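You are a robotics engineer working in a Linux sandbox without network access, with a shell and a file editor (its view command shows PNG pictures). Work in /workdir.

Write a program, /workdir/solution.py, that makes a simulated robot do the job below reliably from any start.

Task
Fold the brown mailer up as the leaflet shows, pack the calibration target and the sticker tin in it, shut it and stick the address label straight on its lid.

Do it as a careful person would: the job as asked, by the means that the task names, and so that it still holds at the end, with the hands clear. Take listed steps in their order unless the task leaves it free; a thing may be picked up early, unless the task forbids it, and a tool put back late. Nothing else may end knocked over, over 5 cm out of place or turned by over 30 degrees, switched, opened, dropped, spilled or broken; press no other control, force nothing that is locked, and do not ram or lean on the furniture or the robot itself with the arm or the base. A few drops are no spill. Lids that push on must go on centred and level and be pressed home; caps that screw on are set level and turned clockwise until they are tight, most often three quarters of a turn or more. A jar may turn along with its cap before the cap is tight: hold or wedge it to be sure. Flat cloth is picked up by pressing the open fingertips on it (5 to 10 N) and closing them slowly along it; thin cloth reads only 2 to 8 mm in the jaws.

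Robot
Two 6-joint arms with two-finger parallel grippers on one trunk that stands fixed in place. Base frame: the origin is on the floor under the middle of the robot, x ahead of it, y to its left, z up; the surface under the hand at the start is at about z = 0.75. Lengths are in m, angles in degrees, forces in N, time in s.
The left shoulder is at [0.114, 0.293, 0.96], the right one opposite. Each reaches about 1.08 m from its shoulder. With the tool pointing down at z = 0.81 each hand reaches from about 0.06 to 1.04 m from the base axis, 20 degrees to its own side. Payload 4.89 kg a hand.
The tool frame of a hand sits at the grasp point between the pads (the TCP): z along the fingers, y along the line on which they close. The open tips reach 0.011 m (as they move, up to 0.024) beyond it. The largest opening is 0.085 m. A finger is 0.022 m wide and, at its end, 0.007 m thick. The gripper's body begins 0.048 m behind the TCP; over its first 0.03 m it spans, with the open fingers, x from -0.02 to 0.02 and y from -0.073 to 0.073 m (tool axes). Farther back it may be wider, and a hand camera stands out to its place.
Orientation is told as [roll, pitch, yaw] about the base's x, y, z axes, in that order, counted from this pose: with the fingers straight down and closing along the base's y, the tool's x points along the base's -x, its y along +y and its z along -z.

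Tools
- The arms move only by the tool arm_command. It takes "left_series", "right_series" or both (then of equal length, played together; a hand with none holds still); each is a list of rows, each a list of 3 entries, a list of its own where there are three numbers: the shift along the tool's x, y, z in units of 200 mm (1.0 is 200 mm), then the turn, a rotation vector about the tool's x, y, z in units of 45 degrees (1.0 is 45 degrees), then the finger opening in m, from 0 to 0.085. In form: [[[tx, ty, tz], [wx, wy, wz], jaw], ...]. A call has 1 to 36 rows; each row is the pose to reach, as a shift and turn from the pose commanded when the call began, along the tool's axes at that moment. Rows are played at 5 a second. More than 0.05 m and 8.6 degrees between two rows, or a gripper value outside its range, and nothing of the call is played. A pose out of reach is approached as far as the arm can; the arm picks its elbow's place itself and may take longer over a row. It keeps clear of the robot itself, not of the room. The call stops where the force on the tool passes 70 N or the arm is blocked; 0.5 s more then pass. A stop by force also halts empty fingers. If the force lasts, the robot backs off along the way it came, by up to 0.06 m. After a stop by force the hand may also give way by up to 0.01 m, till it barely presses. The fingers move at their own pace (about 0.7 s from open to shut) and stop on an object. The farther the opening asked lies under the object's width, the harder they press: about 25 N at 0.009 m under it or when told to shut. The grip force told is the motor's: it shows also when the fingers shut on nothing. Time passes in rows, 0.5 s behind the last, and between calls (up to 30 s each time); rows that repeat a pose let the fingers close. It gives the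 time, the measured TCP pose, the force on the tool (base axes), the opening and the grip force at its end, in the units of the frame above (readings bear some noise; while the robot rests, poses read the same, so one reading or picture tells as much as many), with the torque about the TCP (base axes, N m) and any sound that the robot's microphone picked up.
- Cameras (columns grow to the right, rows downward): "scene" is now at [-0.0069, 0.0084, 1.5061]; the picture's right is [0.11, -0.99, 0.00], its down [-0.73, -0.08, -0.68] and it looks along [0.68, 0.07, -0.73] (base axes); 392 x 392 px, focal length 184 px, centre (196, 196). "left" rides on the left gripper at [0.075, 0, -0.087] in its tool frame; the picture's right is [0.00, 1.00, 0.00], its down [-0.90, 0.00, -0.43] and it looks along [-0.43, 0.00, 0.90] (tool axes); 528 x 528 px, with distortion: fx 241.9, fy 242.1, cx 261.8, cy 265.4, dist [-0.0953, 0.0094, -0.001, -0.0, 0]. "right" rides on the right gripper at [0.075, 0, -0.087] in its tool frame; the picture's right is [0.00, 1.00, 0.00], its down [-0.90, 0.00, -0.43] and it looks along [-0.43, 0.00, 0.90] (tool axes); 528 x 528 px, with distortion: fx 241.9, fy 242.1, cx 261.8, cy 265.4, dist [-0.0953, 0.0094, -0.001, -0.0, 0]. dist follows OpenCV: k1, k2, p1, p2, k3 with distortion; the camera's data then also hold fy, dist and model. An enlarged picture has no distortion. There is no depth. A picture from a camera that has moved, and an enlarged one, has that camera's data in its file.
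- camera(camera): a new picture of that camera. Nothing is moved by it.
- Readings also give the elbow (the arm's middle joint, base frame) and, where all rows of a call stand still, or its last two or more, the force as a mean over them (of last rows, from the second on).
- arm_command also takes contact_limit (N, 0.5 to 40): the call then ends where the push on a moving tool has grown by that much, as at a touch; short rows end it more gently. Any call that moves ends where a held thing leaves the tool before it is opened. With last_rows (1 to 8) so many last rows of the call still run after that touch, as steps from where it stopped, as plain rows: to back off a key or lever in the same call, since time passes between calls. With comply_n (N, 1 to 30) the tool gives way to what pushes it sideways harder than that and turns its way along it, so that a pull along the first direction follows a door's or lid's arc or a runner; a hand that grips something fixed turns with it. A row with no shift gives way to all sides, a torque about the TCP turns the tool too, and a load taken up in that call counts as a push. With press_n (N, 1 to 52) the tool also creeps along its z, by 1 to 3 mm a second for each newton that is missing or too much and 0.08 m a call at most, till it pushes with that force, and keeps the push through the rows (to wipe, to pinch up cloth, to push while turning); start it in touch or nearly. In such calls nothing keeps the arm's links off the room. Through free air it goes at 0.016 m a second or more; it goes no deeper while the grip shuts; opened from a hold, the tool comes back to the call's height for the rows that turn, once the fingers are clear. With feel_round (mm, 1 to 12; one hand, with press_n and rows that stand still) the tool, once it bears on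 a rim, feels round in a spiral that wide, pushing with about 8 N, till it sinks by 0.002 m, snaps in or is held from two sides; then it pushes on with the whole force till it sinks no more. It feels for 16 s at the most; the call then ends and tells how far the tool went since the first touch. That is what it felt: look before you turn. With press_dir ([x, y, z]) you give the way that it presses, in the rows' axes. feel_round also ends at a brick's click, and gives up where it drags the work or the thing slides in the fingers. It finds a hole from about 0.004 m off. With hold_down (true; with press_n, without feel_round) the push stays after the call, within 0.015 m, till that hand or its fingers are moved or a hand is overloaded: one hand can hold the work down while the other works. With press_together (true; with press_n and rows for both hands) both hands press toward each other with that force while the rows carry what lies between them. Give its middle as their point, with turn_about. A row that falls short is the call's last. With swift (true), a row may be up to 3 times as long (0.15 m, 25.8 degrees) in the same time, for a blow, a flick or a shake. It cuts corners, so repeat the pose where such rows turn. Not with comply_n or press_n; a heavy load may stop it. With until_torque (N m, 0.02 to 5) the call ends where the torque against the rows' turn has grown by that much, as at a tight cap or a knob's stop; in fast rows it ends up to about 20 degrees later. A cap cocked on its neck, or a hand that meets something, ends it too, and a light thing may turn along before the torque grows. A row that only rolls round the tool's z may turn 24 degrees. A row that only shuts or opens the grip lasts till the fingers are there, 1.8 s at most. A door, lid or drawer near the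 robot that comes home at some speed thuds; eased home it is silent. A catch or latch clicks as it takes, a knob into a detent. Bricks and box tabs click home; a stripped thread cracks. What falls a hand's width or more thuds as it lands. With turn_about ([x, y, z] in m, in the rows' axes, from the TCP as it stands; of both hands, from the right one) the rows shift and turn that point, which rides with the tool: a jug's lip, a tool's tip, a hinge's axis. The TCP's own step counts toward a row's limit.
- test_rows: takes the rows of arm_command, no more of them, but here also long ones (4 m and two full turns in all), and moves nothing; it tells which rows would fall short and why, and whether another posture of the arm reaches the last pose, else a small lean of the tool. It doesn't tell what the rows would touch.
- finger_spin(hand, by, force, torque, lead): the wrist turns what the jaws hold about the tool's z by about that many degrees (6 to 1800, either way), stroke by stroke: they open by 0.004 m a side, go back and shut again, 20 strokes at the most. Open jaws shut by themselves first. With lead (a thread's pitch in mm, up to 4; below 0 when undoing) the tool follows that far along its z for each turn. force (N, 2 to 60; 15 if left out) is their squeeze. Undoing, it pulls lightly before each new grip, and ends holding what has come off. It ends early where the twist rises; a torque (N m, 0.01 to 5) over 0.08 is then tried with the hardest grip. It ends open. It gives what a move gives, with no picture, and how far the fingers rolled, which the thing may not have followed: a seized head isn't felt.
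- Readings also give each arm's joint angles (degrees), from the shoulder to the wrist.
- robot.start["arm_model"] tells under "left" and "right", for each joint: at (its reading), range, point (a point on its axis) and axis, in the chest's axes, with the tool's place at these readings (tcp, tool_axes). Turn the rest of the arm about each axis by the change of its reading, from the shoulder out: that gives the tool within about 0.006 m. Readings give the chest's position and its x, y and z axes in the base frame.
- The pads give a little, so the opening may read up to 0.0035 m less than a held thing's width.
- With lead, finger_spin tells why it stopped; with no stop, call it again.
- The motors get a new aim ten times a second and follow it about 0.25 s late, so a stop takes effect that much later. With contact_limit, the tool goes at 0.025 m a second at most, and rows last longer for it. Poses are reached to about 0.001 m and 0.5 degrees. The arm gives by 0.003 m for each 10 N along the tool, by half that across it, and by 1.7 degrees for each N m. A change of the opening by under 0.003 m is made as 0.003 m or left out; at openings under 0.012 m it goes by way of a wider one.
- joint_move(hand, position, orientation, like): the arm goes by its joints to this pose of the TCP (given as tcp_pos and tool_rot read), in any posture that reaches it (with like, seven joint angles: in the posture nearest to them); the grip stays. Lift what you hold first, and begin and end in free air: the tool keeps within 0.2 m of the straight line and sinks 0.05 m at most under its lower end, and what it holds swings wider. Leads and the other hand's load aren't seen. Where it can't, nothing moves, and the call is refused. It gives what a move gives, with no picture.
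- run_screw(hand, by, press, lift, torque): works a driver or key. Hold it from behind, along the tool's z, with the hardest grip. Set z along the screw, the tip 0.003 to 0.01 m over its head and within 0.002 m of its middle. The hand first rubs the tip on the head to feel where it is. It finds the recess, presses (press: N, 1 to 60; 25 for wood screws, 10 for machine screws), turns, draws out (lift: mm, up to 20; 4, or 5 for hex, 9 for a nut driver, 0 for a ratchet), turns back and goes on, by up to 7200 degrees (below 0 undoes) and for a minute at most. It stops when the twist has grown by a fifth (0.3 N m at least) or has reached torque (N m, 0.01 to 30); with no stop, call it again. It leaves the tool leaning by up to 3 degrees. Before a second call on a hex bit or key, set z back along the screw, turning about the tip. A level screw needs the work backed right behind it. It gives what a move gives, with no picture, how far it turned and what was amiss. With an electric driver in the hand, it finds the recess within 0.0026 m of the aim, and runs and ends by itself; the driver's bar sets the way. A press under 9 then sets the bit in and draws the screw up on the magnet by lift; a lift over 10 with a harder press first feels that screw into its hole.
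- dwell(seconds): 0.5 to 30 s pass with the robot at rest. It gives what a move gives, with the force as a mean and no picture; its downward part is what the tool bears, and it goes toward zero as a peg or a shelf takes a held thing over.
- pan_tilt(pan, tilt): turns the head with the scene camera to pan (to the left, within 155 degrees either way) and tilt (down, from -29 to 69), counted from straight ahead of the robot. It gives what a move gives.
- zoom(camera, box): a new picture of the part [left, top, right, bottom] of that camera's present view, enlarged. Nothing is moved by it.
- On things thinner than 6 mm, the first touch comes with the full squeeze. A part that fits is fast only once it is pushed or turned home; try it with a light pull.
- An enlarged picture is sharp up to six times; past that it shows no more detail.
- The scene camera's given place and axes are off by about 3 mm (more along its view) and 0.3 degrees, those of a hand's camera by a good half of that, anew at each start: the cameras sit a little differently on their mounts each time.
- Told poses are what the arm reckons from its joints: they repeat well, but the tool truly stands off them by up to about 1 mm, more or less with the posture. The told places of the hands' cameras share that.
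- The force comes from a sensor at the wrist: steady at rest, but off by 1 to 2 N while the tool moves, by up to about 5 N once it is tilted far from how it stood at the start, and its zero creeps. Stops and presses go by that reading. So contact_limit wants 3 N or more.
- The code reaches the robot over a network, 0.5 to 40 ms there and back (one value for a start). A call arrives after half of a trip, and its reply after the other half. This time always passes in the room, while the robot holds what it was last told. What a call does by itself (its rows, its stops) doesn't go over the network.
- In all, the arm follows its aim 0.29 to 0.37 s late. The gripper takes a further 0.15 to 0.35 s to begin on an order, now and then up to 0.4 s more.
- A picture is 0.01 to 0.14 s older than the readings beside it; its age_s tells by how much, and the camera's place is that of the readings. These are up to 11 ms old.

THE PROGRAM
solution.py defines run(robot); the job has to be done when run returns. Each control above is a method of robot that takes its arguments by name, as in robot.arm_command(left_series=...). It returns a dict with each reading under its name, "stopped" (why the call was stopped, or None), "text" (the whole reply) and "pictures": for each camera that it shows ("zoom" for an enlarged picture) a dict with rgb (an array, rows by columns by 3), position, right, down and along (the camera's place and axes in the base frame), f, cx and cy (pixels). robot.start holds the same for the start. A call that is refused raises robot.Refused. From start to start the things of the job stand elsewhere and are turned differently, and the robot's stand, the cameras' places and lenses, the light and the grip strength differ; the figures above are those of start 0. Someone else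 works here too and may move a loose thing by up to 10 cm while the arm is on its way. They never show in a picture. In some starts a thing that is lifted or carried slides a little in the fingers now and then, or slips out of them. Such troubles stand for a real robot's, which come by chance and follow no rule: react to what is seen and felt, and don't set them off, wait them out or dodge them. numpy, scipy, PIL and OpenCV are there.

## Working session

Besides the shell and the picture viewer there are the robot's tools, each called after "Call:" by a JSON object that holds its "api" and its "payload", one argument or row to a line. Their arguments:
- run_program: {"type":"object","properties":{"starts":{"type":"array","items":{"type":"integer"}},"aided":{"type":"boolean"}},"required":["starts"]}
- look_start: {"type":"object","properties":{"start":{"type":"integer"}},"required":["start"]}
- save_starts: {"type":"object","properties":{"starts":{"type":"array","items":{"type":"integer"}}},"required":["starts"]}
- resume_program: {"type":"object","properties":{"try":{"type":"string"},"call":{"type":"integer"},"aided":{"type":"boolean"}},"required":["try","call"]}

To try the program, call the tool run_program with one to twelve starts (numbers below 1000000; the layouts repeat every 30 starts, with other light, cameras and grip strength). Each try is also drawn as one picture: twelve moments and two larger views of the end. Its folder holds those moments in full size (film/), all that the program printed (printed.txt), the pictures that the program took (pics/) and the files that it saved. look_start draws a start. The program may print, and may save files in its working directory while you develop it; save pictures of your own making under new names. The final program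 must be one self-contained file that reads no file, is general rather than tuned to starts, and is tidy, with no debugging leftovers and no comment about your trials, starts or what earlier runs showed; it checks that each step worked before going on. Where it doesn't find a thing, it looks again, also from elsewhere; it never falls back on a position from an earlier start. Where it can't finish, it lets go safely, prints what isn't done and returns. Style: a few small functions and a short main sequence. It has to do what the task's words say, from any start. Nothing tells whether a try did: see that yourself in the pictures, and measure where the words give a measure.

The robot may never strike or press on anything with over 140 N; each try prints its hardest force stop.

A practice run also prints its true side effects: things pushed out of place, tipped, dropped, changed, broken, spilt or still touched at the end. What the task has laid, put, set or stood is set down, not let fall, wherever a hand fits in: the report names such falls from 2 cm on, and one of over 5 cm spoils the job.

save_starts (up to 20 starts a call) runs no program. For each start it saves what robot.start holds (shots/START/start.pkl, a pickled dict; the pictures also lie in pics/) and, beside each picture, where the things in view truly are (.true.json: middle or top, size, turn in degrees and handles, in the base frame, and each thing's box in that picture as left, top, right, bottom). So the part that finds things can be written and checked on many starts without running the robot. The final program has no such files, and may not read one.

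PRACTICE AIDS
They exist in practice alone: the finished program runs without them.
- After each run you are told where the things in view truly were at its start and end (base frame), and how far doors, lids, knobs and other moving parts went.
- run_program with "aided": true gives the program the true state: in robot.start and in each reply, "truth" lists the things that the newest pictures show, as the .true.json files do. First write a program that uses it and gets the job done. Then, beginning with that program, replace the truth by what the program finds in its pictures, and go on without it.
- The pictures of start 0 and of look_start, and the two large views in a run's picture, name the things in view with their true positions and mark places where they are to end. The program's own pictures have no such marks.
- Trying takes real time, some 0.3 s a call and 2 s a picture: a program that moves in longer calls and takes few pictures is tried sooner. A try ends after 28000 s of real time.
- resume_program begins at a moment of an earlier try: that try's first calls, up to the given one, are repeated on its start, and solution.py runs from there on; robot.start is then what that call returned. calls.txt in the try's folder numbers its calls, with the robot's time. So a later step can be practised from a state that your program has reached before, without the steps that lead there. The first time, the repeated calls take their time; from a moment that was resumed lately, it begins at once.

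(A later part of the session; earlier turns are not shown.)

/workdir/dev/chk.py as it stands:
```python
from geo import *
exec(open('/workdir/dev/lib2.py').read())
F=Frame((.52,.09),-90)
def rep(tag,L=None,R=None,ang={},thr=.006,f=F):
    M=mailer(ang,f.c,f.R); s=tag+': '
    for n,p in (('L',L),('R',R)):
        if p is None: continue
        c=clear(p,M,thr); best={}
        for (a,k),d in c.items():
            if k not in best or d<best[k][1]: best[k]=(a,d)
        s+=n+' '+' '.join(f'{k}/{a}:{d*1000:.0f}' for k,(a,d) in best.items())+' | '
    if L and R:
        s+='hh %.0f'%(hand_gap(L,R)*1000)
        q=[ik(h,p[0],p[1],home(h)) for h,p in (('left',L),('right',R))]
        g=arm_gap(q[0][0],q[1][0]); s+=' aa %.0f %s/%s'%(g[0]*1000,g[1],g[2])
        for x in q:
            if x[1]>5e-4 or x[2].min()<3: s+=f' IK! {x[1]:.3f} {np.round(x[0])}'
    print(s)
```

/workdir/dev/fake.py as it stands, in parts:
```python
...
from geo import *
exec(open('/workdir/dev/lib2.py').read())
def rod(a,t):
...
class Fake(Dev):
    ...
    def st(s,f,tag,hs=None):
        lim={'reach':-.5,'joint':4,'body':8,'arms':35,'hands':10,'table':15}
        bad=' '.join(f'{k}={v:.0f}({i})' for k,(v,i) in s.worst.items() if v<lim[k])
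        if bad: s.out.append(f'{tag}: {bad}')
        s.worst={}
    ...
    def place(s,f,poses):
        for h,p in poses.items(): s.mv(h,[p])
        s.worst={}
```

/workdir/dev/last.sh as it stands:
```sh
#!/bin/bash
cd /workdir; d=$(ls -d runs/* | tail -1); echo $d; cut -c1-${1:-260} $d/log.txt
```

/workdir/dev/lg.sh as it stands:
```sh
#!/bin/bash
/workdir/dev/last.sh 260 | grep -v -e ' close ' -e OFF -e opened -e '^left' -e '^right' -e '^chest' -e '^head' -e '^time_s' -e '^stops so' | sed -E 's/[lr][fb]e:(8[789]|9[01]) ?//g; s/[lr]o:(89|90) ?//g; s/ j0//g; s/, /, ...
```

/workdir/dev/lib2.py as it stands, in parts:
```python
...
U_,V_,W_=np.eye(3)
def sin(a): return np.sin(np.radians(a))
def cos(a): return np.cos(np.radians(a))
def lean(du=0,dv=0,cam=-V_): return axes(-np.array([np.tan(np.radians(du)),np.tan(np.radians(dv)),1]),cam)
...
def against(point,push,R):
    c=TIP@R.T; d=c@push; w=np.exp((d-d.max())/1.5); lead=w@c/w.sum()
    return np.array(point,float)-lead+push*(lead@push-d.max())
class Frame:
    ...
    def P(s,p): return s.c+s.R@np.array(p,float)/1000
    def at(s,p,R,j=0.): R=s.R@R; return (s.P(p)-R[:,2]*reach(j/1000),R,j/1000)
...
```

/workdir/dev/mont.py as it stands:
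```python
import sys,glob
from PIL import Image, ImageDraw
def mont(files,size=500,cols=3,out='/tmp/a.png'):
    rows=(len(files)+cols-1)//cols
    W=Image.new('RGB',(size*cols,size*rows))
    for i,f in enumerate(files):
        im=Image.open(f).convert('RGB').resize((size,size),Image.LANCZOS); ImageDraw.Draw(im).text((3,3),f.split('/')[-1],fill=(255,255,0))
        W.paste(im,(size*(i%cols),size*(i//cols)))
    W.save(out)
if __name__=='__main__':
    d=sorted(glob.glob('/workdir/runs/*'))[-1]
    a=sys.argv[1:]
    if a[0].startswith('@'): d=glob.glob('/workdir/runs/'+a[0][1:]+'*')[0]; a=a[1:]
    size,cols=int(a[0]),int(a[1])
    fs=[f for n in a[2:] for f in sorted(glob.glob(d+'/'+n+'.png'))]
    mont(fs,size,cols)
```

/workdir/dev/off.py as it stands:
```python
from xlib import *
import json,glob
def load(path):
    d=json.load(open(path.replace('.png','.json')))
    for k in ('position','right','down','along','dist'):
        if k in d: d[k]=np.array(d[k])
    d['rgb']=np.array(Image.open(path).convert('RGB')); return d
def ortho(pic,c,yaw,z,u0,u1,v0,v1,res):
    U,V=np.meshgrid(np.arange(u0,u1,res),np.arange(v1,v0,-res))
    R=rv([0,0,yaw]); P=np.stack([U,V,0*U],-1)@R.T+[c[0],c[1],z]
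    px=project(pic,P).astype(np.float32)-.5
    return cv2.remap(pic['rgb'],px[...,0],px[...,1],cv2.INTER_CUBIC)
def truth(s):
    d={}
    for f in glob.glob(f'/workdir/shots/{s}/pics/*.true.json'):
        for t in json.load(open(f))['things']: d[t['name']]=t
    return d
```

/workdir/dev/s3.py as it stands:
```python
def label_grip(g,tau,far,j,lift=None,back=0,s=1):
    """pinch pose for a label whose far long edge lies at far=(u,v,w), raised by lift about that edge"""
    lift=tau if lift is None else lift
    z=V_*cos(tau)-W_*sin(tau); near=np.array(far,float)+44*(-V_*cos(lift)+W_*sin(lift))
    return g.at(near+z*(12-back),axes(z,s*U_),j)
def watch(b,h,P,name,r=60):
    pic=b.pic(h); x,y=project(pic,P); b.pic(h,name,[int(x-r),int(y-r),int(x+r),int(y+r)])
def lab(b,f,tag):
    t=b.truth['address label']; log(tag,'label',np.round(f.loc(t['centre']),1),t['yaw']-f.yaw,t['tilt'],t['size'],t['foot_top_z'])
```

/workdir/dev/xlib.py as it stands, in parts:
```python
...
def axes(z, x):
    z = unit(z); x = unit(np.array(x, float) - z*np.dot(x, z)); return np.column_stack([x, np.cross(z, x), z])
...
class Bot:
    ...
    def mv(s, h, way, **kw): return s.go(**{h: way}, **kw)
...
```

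View /tmp/a.png

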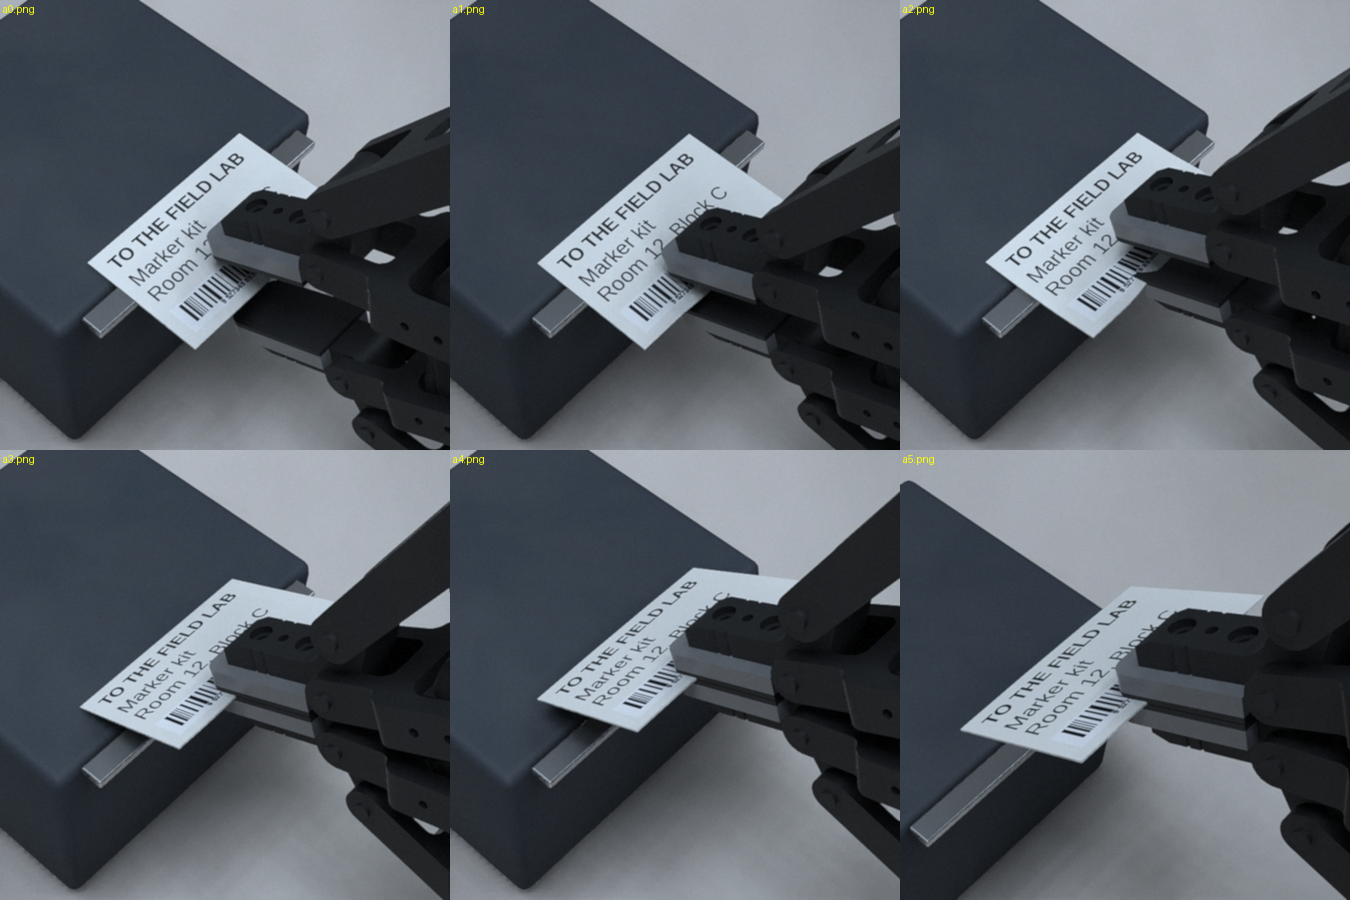

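```bash
cd /workdir/dev; tail -1 ../runs/033_start4/calls.txt; cat >> s3.py <<'E'
def presser(f,u,v,w,du=-20,dv=25):
    R=lean(du,dv,cam=-U_); return f.at(against((u,v,w),-W_,R),R)
E
cat > m3.py <<'E'
def run(robot):
    b=Dev(robot); f=Frame((.632,.088),-90); b.jaw={'left':0,'right':0}; T=27
    g=Frame((.649,-.209),-128); at=lambda w,j=0,back=0:label_grip(f,T,(21,19,w),j,None,back)
    def see(n): watch(b,'left',f.P((21,0,62)),n,90); lab(b,f,n)
    b.mv('left',[f.at((-50,30,200),lean(-40,0)),presser(f,0,60,130)])
    b.mv('right',[at(110),at(75)]); b.st(f,'over'); see('a0')
    b.mv('right',[at(61)],step=.003); b.st(f,'touch'); see('a1')
    b.mv('right',[at(57)],step=.002); b.st(f,'lower'); see('a2')
    b.mv('left',[presser(f,21,25,85),presser(f,21,17,66)]); b.mv('left',[presser(f,21,17,50)],step=.002,contact_limit=6); b.st(f,'pressed'); see('a3')
    p,R,_=at(57); p=p+f.R@[0,sin(T),cos(T)]*.004
    b.mv('right',[(p,R,.014)]*4); b.st(f,'opened'); see('a4')
    b.mv('right',[(p+f.R@[0,-.03,.006],R,.014)],step=.004); b.st(f,'out'); see('a5')
    b.mv('right',[(p+f.R@[0.03,-.08,.06],R,.014)]); b.mv('left',[presser(f,21,17,100)]); b.st(f,'off'); see('a6')
E
./mk.sh xlib.py lib2.py s1.py s2.py s3.py m3.py
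cat > /tmp/t.py <<'E'
import sys; sys.path.insert(0,'/workdir/dev')
from chk import *
from fake import *
for n in 's1','s2','s3','m3': exec(open(f'/workdir/dev/{n}.py').read())
f=Frame((.632,.0885),-90); g=Frame((.649,-.209),-128)
b=Fake(); b.place(f,{'left':f.at((-100,50,200),lean(-40,0)),'right':g.at((0,-30,170),lean(0,-20),40)})
b.place(f,{'left':(np.array([.66,-.05,.93]),axes((.1,-1,-.9),(0,0,1)),0),'right':label_grip(g,27,(0,0,115),0)})
Dev=lambda r:b; watch=lab=lambda *a:None
run(None)
print(b.out,b.time,b.q)
A=dict(front=90,back=90,earFL=90,earFR=90,earBL=90,earBR=90,outL=90,outR=90,topL=90,topR=90,inL=90,inR=90,wingL=96,wingR=96,lid=91,tuck=89)
rep('x',presser(f,21,17,59),label_grip(f,27,(21,19,57),0),A,f=f)
E
python3 /tmp/t.py
```

```text
176 370.6 s zoom
['pressed: hands=8()'] 27.400000000000002 {'left': array([ 11.6868,  41.3571,  72.4722,  92.8877,  67.1686, -78.5126]), 'right': array([ 46.6273,  40.8727, 114.327 , 208.6256, 130.3655, -64.3364])}
x: L lid/pad+:-0 | R lid/tongue+:3 | hh 9 aa 105 w3/w3
```

Call:
{"api": "resume_program", "payload": {
  "try": "runs/033_start4",
  "call": 176,
  "aided": true
}}

```text
start 4: the program ran to its end; ended at 392 s after 24 calls; force stops 0; side effects: none; picture: runs/034_start4/film.png
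truly, at the start (base frame, m): brown mailer middle [0.635, 0.08, 0.751], turned -104.0 degrees; calibration target middle [0.701, 0.436, 0.766], turned -68.0 degrees; brown mailer inside top [0.639, 0.079, 0.753], turned -104.0 degrees; sticker tin middle [0.783, 0.462, 0.766], turned -80.0 degrees; address label middle [0.649, -0.209, 0.825], turned -128.0 degrees; brown mailer right inner wall middle [0.591, -0.096, 0.751], turned to -0.0 degrees (shut 90.0, open 0.0); brown mailer right wall top middle [0.599, -0.066, 0.751], turned to -0.0 degrees (shut 90.0, open 0.0); brown mailer right outer wall middle [0.606, -0.034, 0.751], turned to -0.0 degrees (shut 90.0, open 0.0); label feeder middle [0.697, -0.247, 0.787], turned -128.0 degrees; brown mailer right front ear middle [0.532, -0.005, 0.751], turned to -0.0 degrees (shut 90.0, open 0.0); brown mailer right back ear middle [0.686, -0.044, 0.751], turned to 0.0 degrees (shut 90.0, open 0.0); kitting board middle [0.738, 0.448, 0.754], turned -73.0 degrees; brown mailer left inner wall middle [0.679, 0.256, 0.751], turned to -0.0 degrees (shut 90.0, open 0.0); brown mailer right lid wing middle [0.766, -0.054, 0.751], turned to 0.0 degrees (shut 90.0, open 0.0); brown mailer front wall middle [0.557, 0.099, 0.751], turned to 0.0 degrees (shut 90.0, open 0.0); brown mailer left wall top middle [0.671, 0.225, 0.751], turned to -0.0 degrees (shut 90.0, open 0.0)
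truly, at the end (base frame, m): brown mailer middle [0.632, 0.088, 0.751], turned -90.0 degrees; address label middle [0.63, 0.066, 0.809], turned -91.0 degrees; brown mailer lid middle [0.633, 0.088, 0.807], turned to 91.5 degrees (shut 90.0, open 0.0); brown mailer right wall top middle [0.633, 0.003, 0.81], turned to 88.1 degrees (shut 90.0, open 0.0); brown mailer back wall middle [0.683, 0.089, 0.781], turned to 91.1 degrees (shut 90.0, open 0.0); brown mailer right lid wing middle [0.634, 0.014, 0.786], turned to 97.6 degrees (shut 90.0, open 0.0); brown mailer right inner wall middle [0.633, 0.007, 0.782], turned to 91.2 degrees (shut 90.0, open 0.0); brown mailer right outer wall middle [0.633, 0.0, 0.781], turned to 89.5 degrees (shut 90.0, open 0.0); brown mailer tuck flap middle [0.583, 0.088, 0.779], turned to 88.0 degrees (shut 90.0, open 0.0); brown mailer front wall middle [0.58, 0.088, 0.78], turned to 89.3 degrees (shut 90.0, open 0.0); brown mailer right front ear middle [0.603, 0.003, 0.779], turned to 89.4 degrees (shut 90.0, open 0.0); brown mailer left wall top middle [0.632, 0.173, 0.81], turned to 88.4 degrees (shut 90.0, open 0.0); brown mailer left lid wing middle [0.633, 0.164, 0.786], turned to 93.6 degrees (shut 90.0, open 0.0); brown mailer left inner wall middle [0.632, 0.17, 0.782], turned to 90.9 degrees (shut 90.0, open 0.0); brown mailer left back ear middle [0.66, 0.174, 0.779], turned to 89.4 degrees (shut 90.0, open 0.0); brown mailer left outer wall middle [0.632, 0.177, 0.781], turned to 89.5 degrees (shut 90.0, open 0.0)
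truly, parts that move: brown mailer right inner wall turns from 90 (shut) to 0 (open) degrees: -0 at the start, -0 to 91.2 on the way, 91.2 at the end; brown mailer right wall top turns from 90 (shut) to 0 (open) degrees: -0 at the start, -0 to 88.1 on the way, 88.1 at the end; brown mailer right outer wall turns from 90 (shut) to 0 (open) degrees: -0 at the start, -0 to 89.5 on the way, 89.5 at the end; brown mailer right front ear turns from 90 (shut) to 0 (open) degrees: -0 at the start, -0 to 89.4 on the way, 89.4 at the end; brown mailer right back ear turns from 90 (shut) to 0 (open) degrees: 0 at the start, 0 to 0 on the way, 0 at the end; brown mailer left inner wall turns from 90 (shut) to 0 (open) degrees: -0 at the start, -0 to 90.9 on the way, 90.9 at the end; brown mailer right lid wing turns from 90 (shut) to 0 (open) degrees: 0 at the start, 0 to 97.6 on the way, 97.6 at the end; brown mailer front wall turns from 90 (shut) to 0 (open) degrees: 0 at the start, 0 to 89.3 on the way, 89.3 at the end
```

```bash
cd /workdir; sh dev/lg.sh | sed -E 's/ [a-z]+:[0-9]+//g'; python3 dev/mont.py 380 4 'a?'
```

```text
runs/034_start4
#2 378s over L[10,55,136] F[3,-1,-2] R[21,-11,90] F[-1,0,1] [([0,0,1],0.0,0)]
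a0 label [22. -0. 84.] 0.0 29 [0.07,0.044,0.0] [0.822,0.845]
#5 380s touch L[10,55,136] F[3,-1,-2] R[21,-11,76] F[-1,0,1] [([0,0,1],0.0,0)]
a1 label [22. -0. 70.] 0.0 27 [0.07,0.044,0.0] [0.81,0.83]
#8 382s lower L[10,55,136] F[3,-1,-2] R[21,-11,72] F[-1,0,1] [([0,0,1],0.0,0)]
a2 label [22.  1. 68.] 0.0 19 [0.07,0.044,0.0] [0.81,0.826]
#12 385s pressed L[32,11,64] F[3,-1,0] R[21,-10,71] F[-1,1,0] [([0,0,1],0.0,0)]
a3 label [22.  1. 68.] 0.0 39 [0.07,0.044,0.0] [0.809,0.828]
a4 label [22. -0. 66.] -1.0 25 [0.07,0.044,0.0] [0.809,0.824]
#18 390s out L[32,11,64] F[3,-2,0] R[21,-39,80] F[0,0,1] j14 [([0,0,1],0.0,0)]
a5 label [22. -2. 59.] -1.0 3 [0.07,0.044,0.0] [0.808,0.81]
#22 392s off L[31,12,106] F[3,-1,-3] R[51,-88,135] F[-1,0,0] j14 [([0,0,1],0.0,0)]
a6 label [22. -2. 59.] -1.0 3 [0.07,0.044,0.0] [0.808,0.81]
```

View /tmp/a.png

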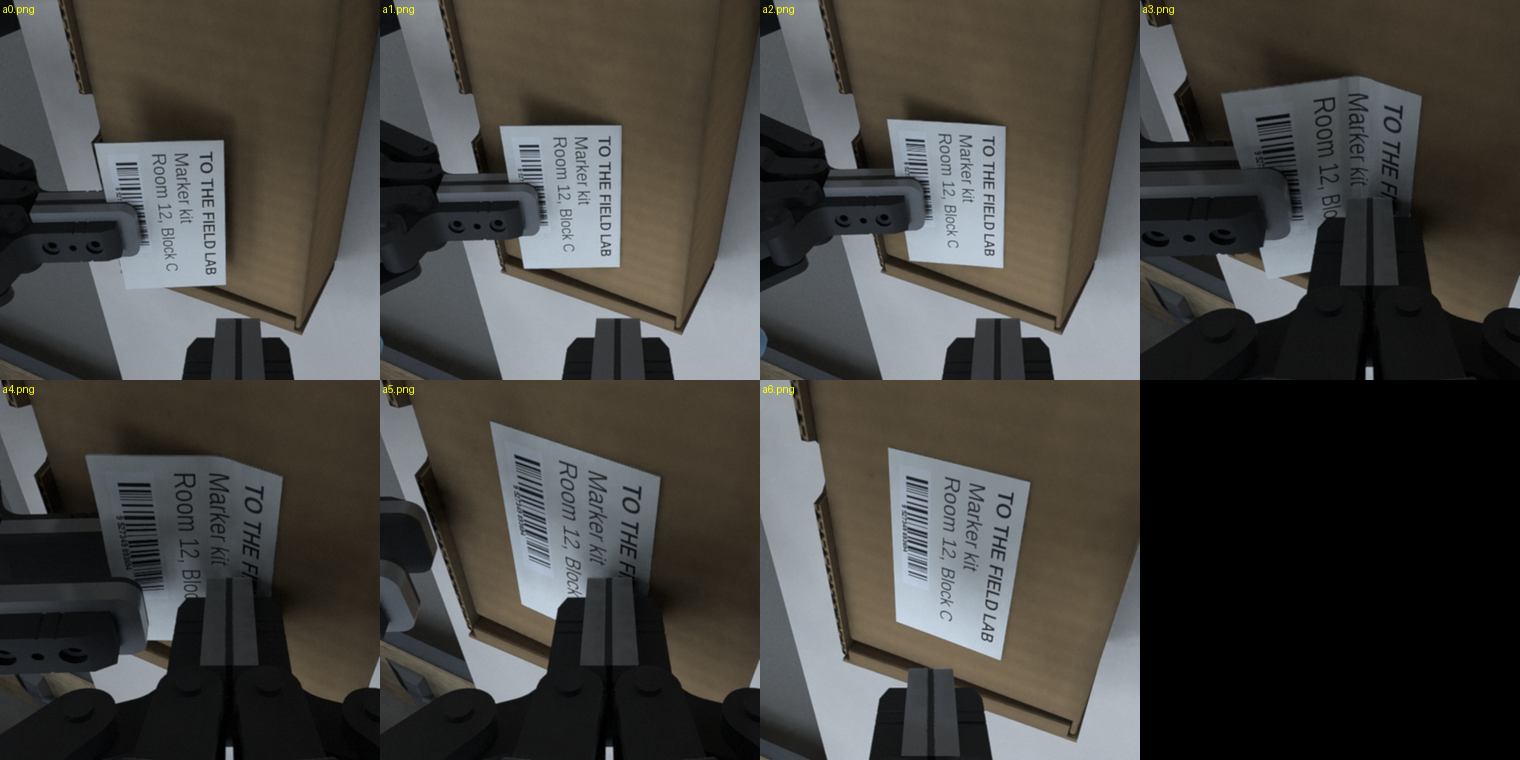

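```bash
cd /workdir
ls shots/7 shots/7/pics; python3 - <<'E'
import sys; sys.path.insert(0,'dev')
from mont import mont
mont([f'shots/{s}/pics/000_{c}.png' for s in (1,7,12) for c in ('scene','left','right')],500,3)
E
```

```text
shots/7:
pics
start.pkl

shots/7/pics:
000_left.json
000_left.png
000_left.true.json
000_right.json
000_right.png
000_right.true.json
000_scene.json
000_scene.png
000_scene.true.json
```

View /tmp/a.png

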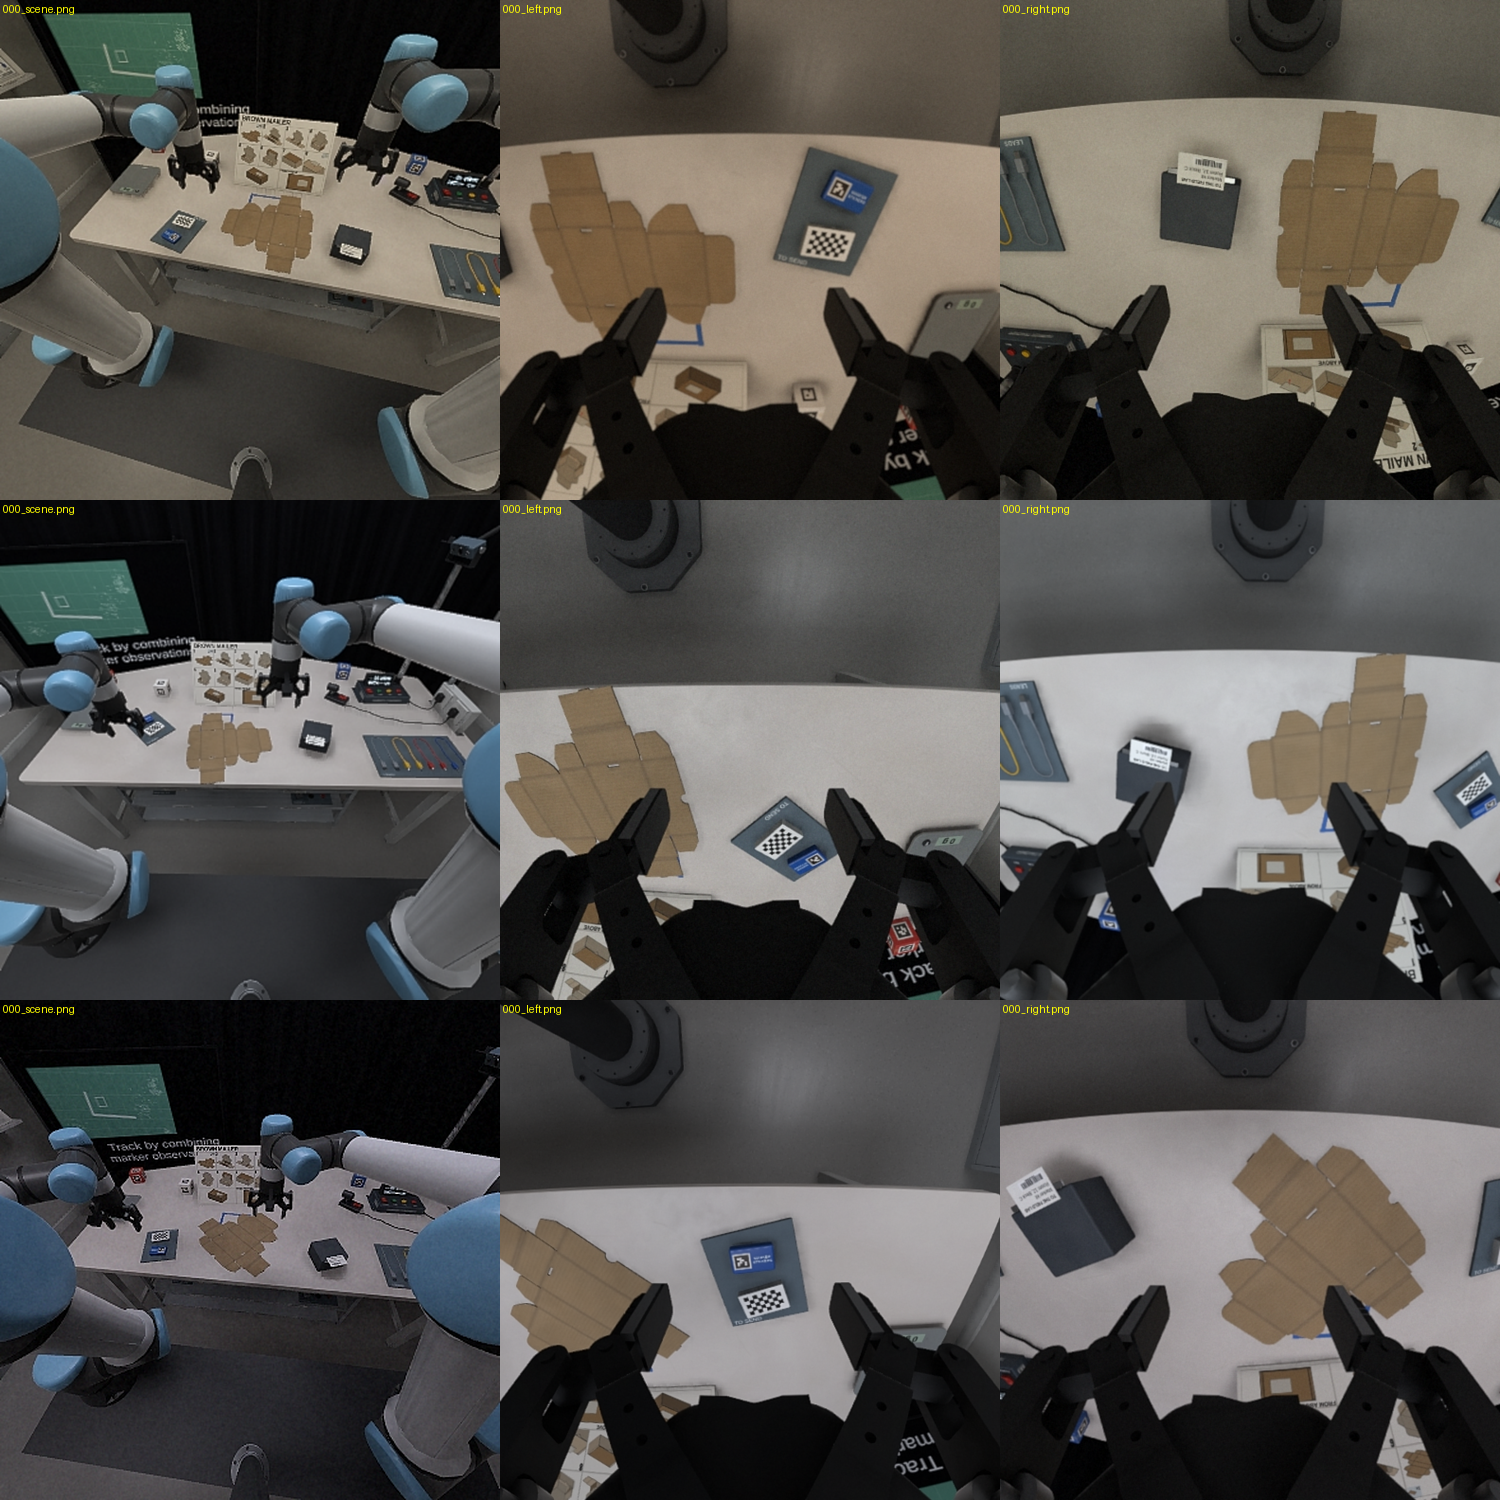

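```bash
cd /workdir; cat > /tmp/t.py <<'E'
import sys; sys.path.insert(0,'/workdir/dev')
from off import *
import collections
S=list(range(20))+list(range(30,50)); sizes=collections.Counter()
for s in S:
    for n,t in truth(s).items():
        if 'size' in t and n in('brown mailer','calibration target','sticker tin','address label','label feeder','kitting board'): sizes[n,tuple(t['size']),tuple(t['foot_top_z'])]+=1
print(sizes)
rows=[]
for s in (1,12,4,9):
    T=truth(s); p=load(f'/workdir/shots/{s}/pics/000_left.png'); r=[]
    for n,z in (('calibration target',.774),('sticker tin',.775)):
        t=T[n]; r.append(ortho(p,t['centre'],t['yaw'],z,-.05,.05,-.035,.035,.00025))
    rows.append(np.hstack(r))
Image.fromarray(np.vstack([np.hstack(rows[:2]),np.hstack(rows[2:])])).save('/tmp/a.png')
st=pickle.load(open('/workdir/shots/1/start.pkl','rb')); print({k:(v if k!='rgb' else v.shape) for k,v in st['pictures']['left'].items()}); print({k:(v if k!='rgb' else v.shape) for k,v in st['pictures']['scene'].items()})
E
python3 /tmp/t.py; ls runs/029_start4/pics | head -50 | tr '\n' ' '
```

```text
Counter({('brown mailer', (0.176, 0.103, 0.003), (0.75, 0.753)): 40, ('calibration target', (0.08, 0.052, 0.016), (0.758, 0.774)): 40, ('sticker tin', (0.07, 0.046, 0.017), (0.758, 0.775)): 40, ('address label', (0.07, 0.044, 0.0), (0.825, 0.826)): 40, ('label feeder', (0.12, 0.118, 0.075), (0.75, 0.825)): 33, ('kitting board', (0.15, 0.19, 0.008), (0.75, 0.758)): 32})
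{'position': array([0.4551, 0.3011, 1.1134]), 'right': array([-0.0008,  1.    ,  0.0008]), 'down': array([0.9031, 0.0004, 0.4294]), 'along': array([ 0.4294,  0.0011, -0.9031]), 'f': 241.9, 'cx': 261.8, 'cy': 265.4, 'fy': 242.1, 'dist': array([-0.0953,  0.0094, -0.001 , -0.    ,  0.    ]), 'model': 'radial', 'age_s': 0.126, 'rgb': (528, 528, 3)}
{'position': array([-0.0136,  0.0165,  1.4983]), 'right': array([ 0.2218, -0.9751,  0.    ]), 'down': array([-0.7774, -0.1769, -0.6037]), 'along': array([ 0.5886,  0.1339, -0.7972]), 'f': 189.4, 'cx': 196.0, 'cy': 196.0, 'age_s': 0.113, 'rgb': (392, 392, 3)}
103_zoom.json 103_zoom.png 104_scene.json 104_scene.png 138_scene.json 138_scene.png 139_scene.json 139_scene.png 146_scene.json 146_scene.png 147_scene.json 147_scene.png 154_scene.json 154_scene.png 155_scene.json 155_scene.png 156_zoom.json 156_zoom.png 171_zoom.json 171_zoom.png 
```

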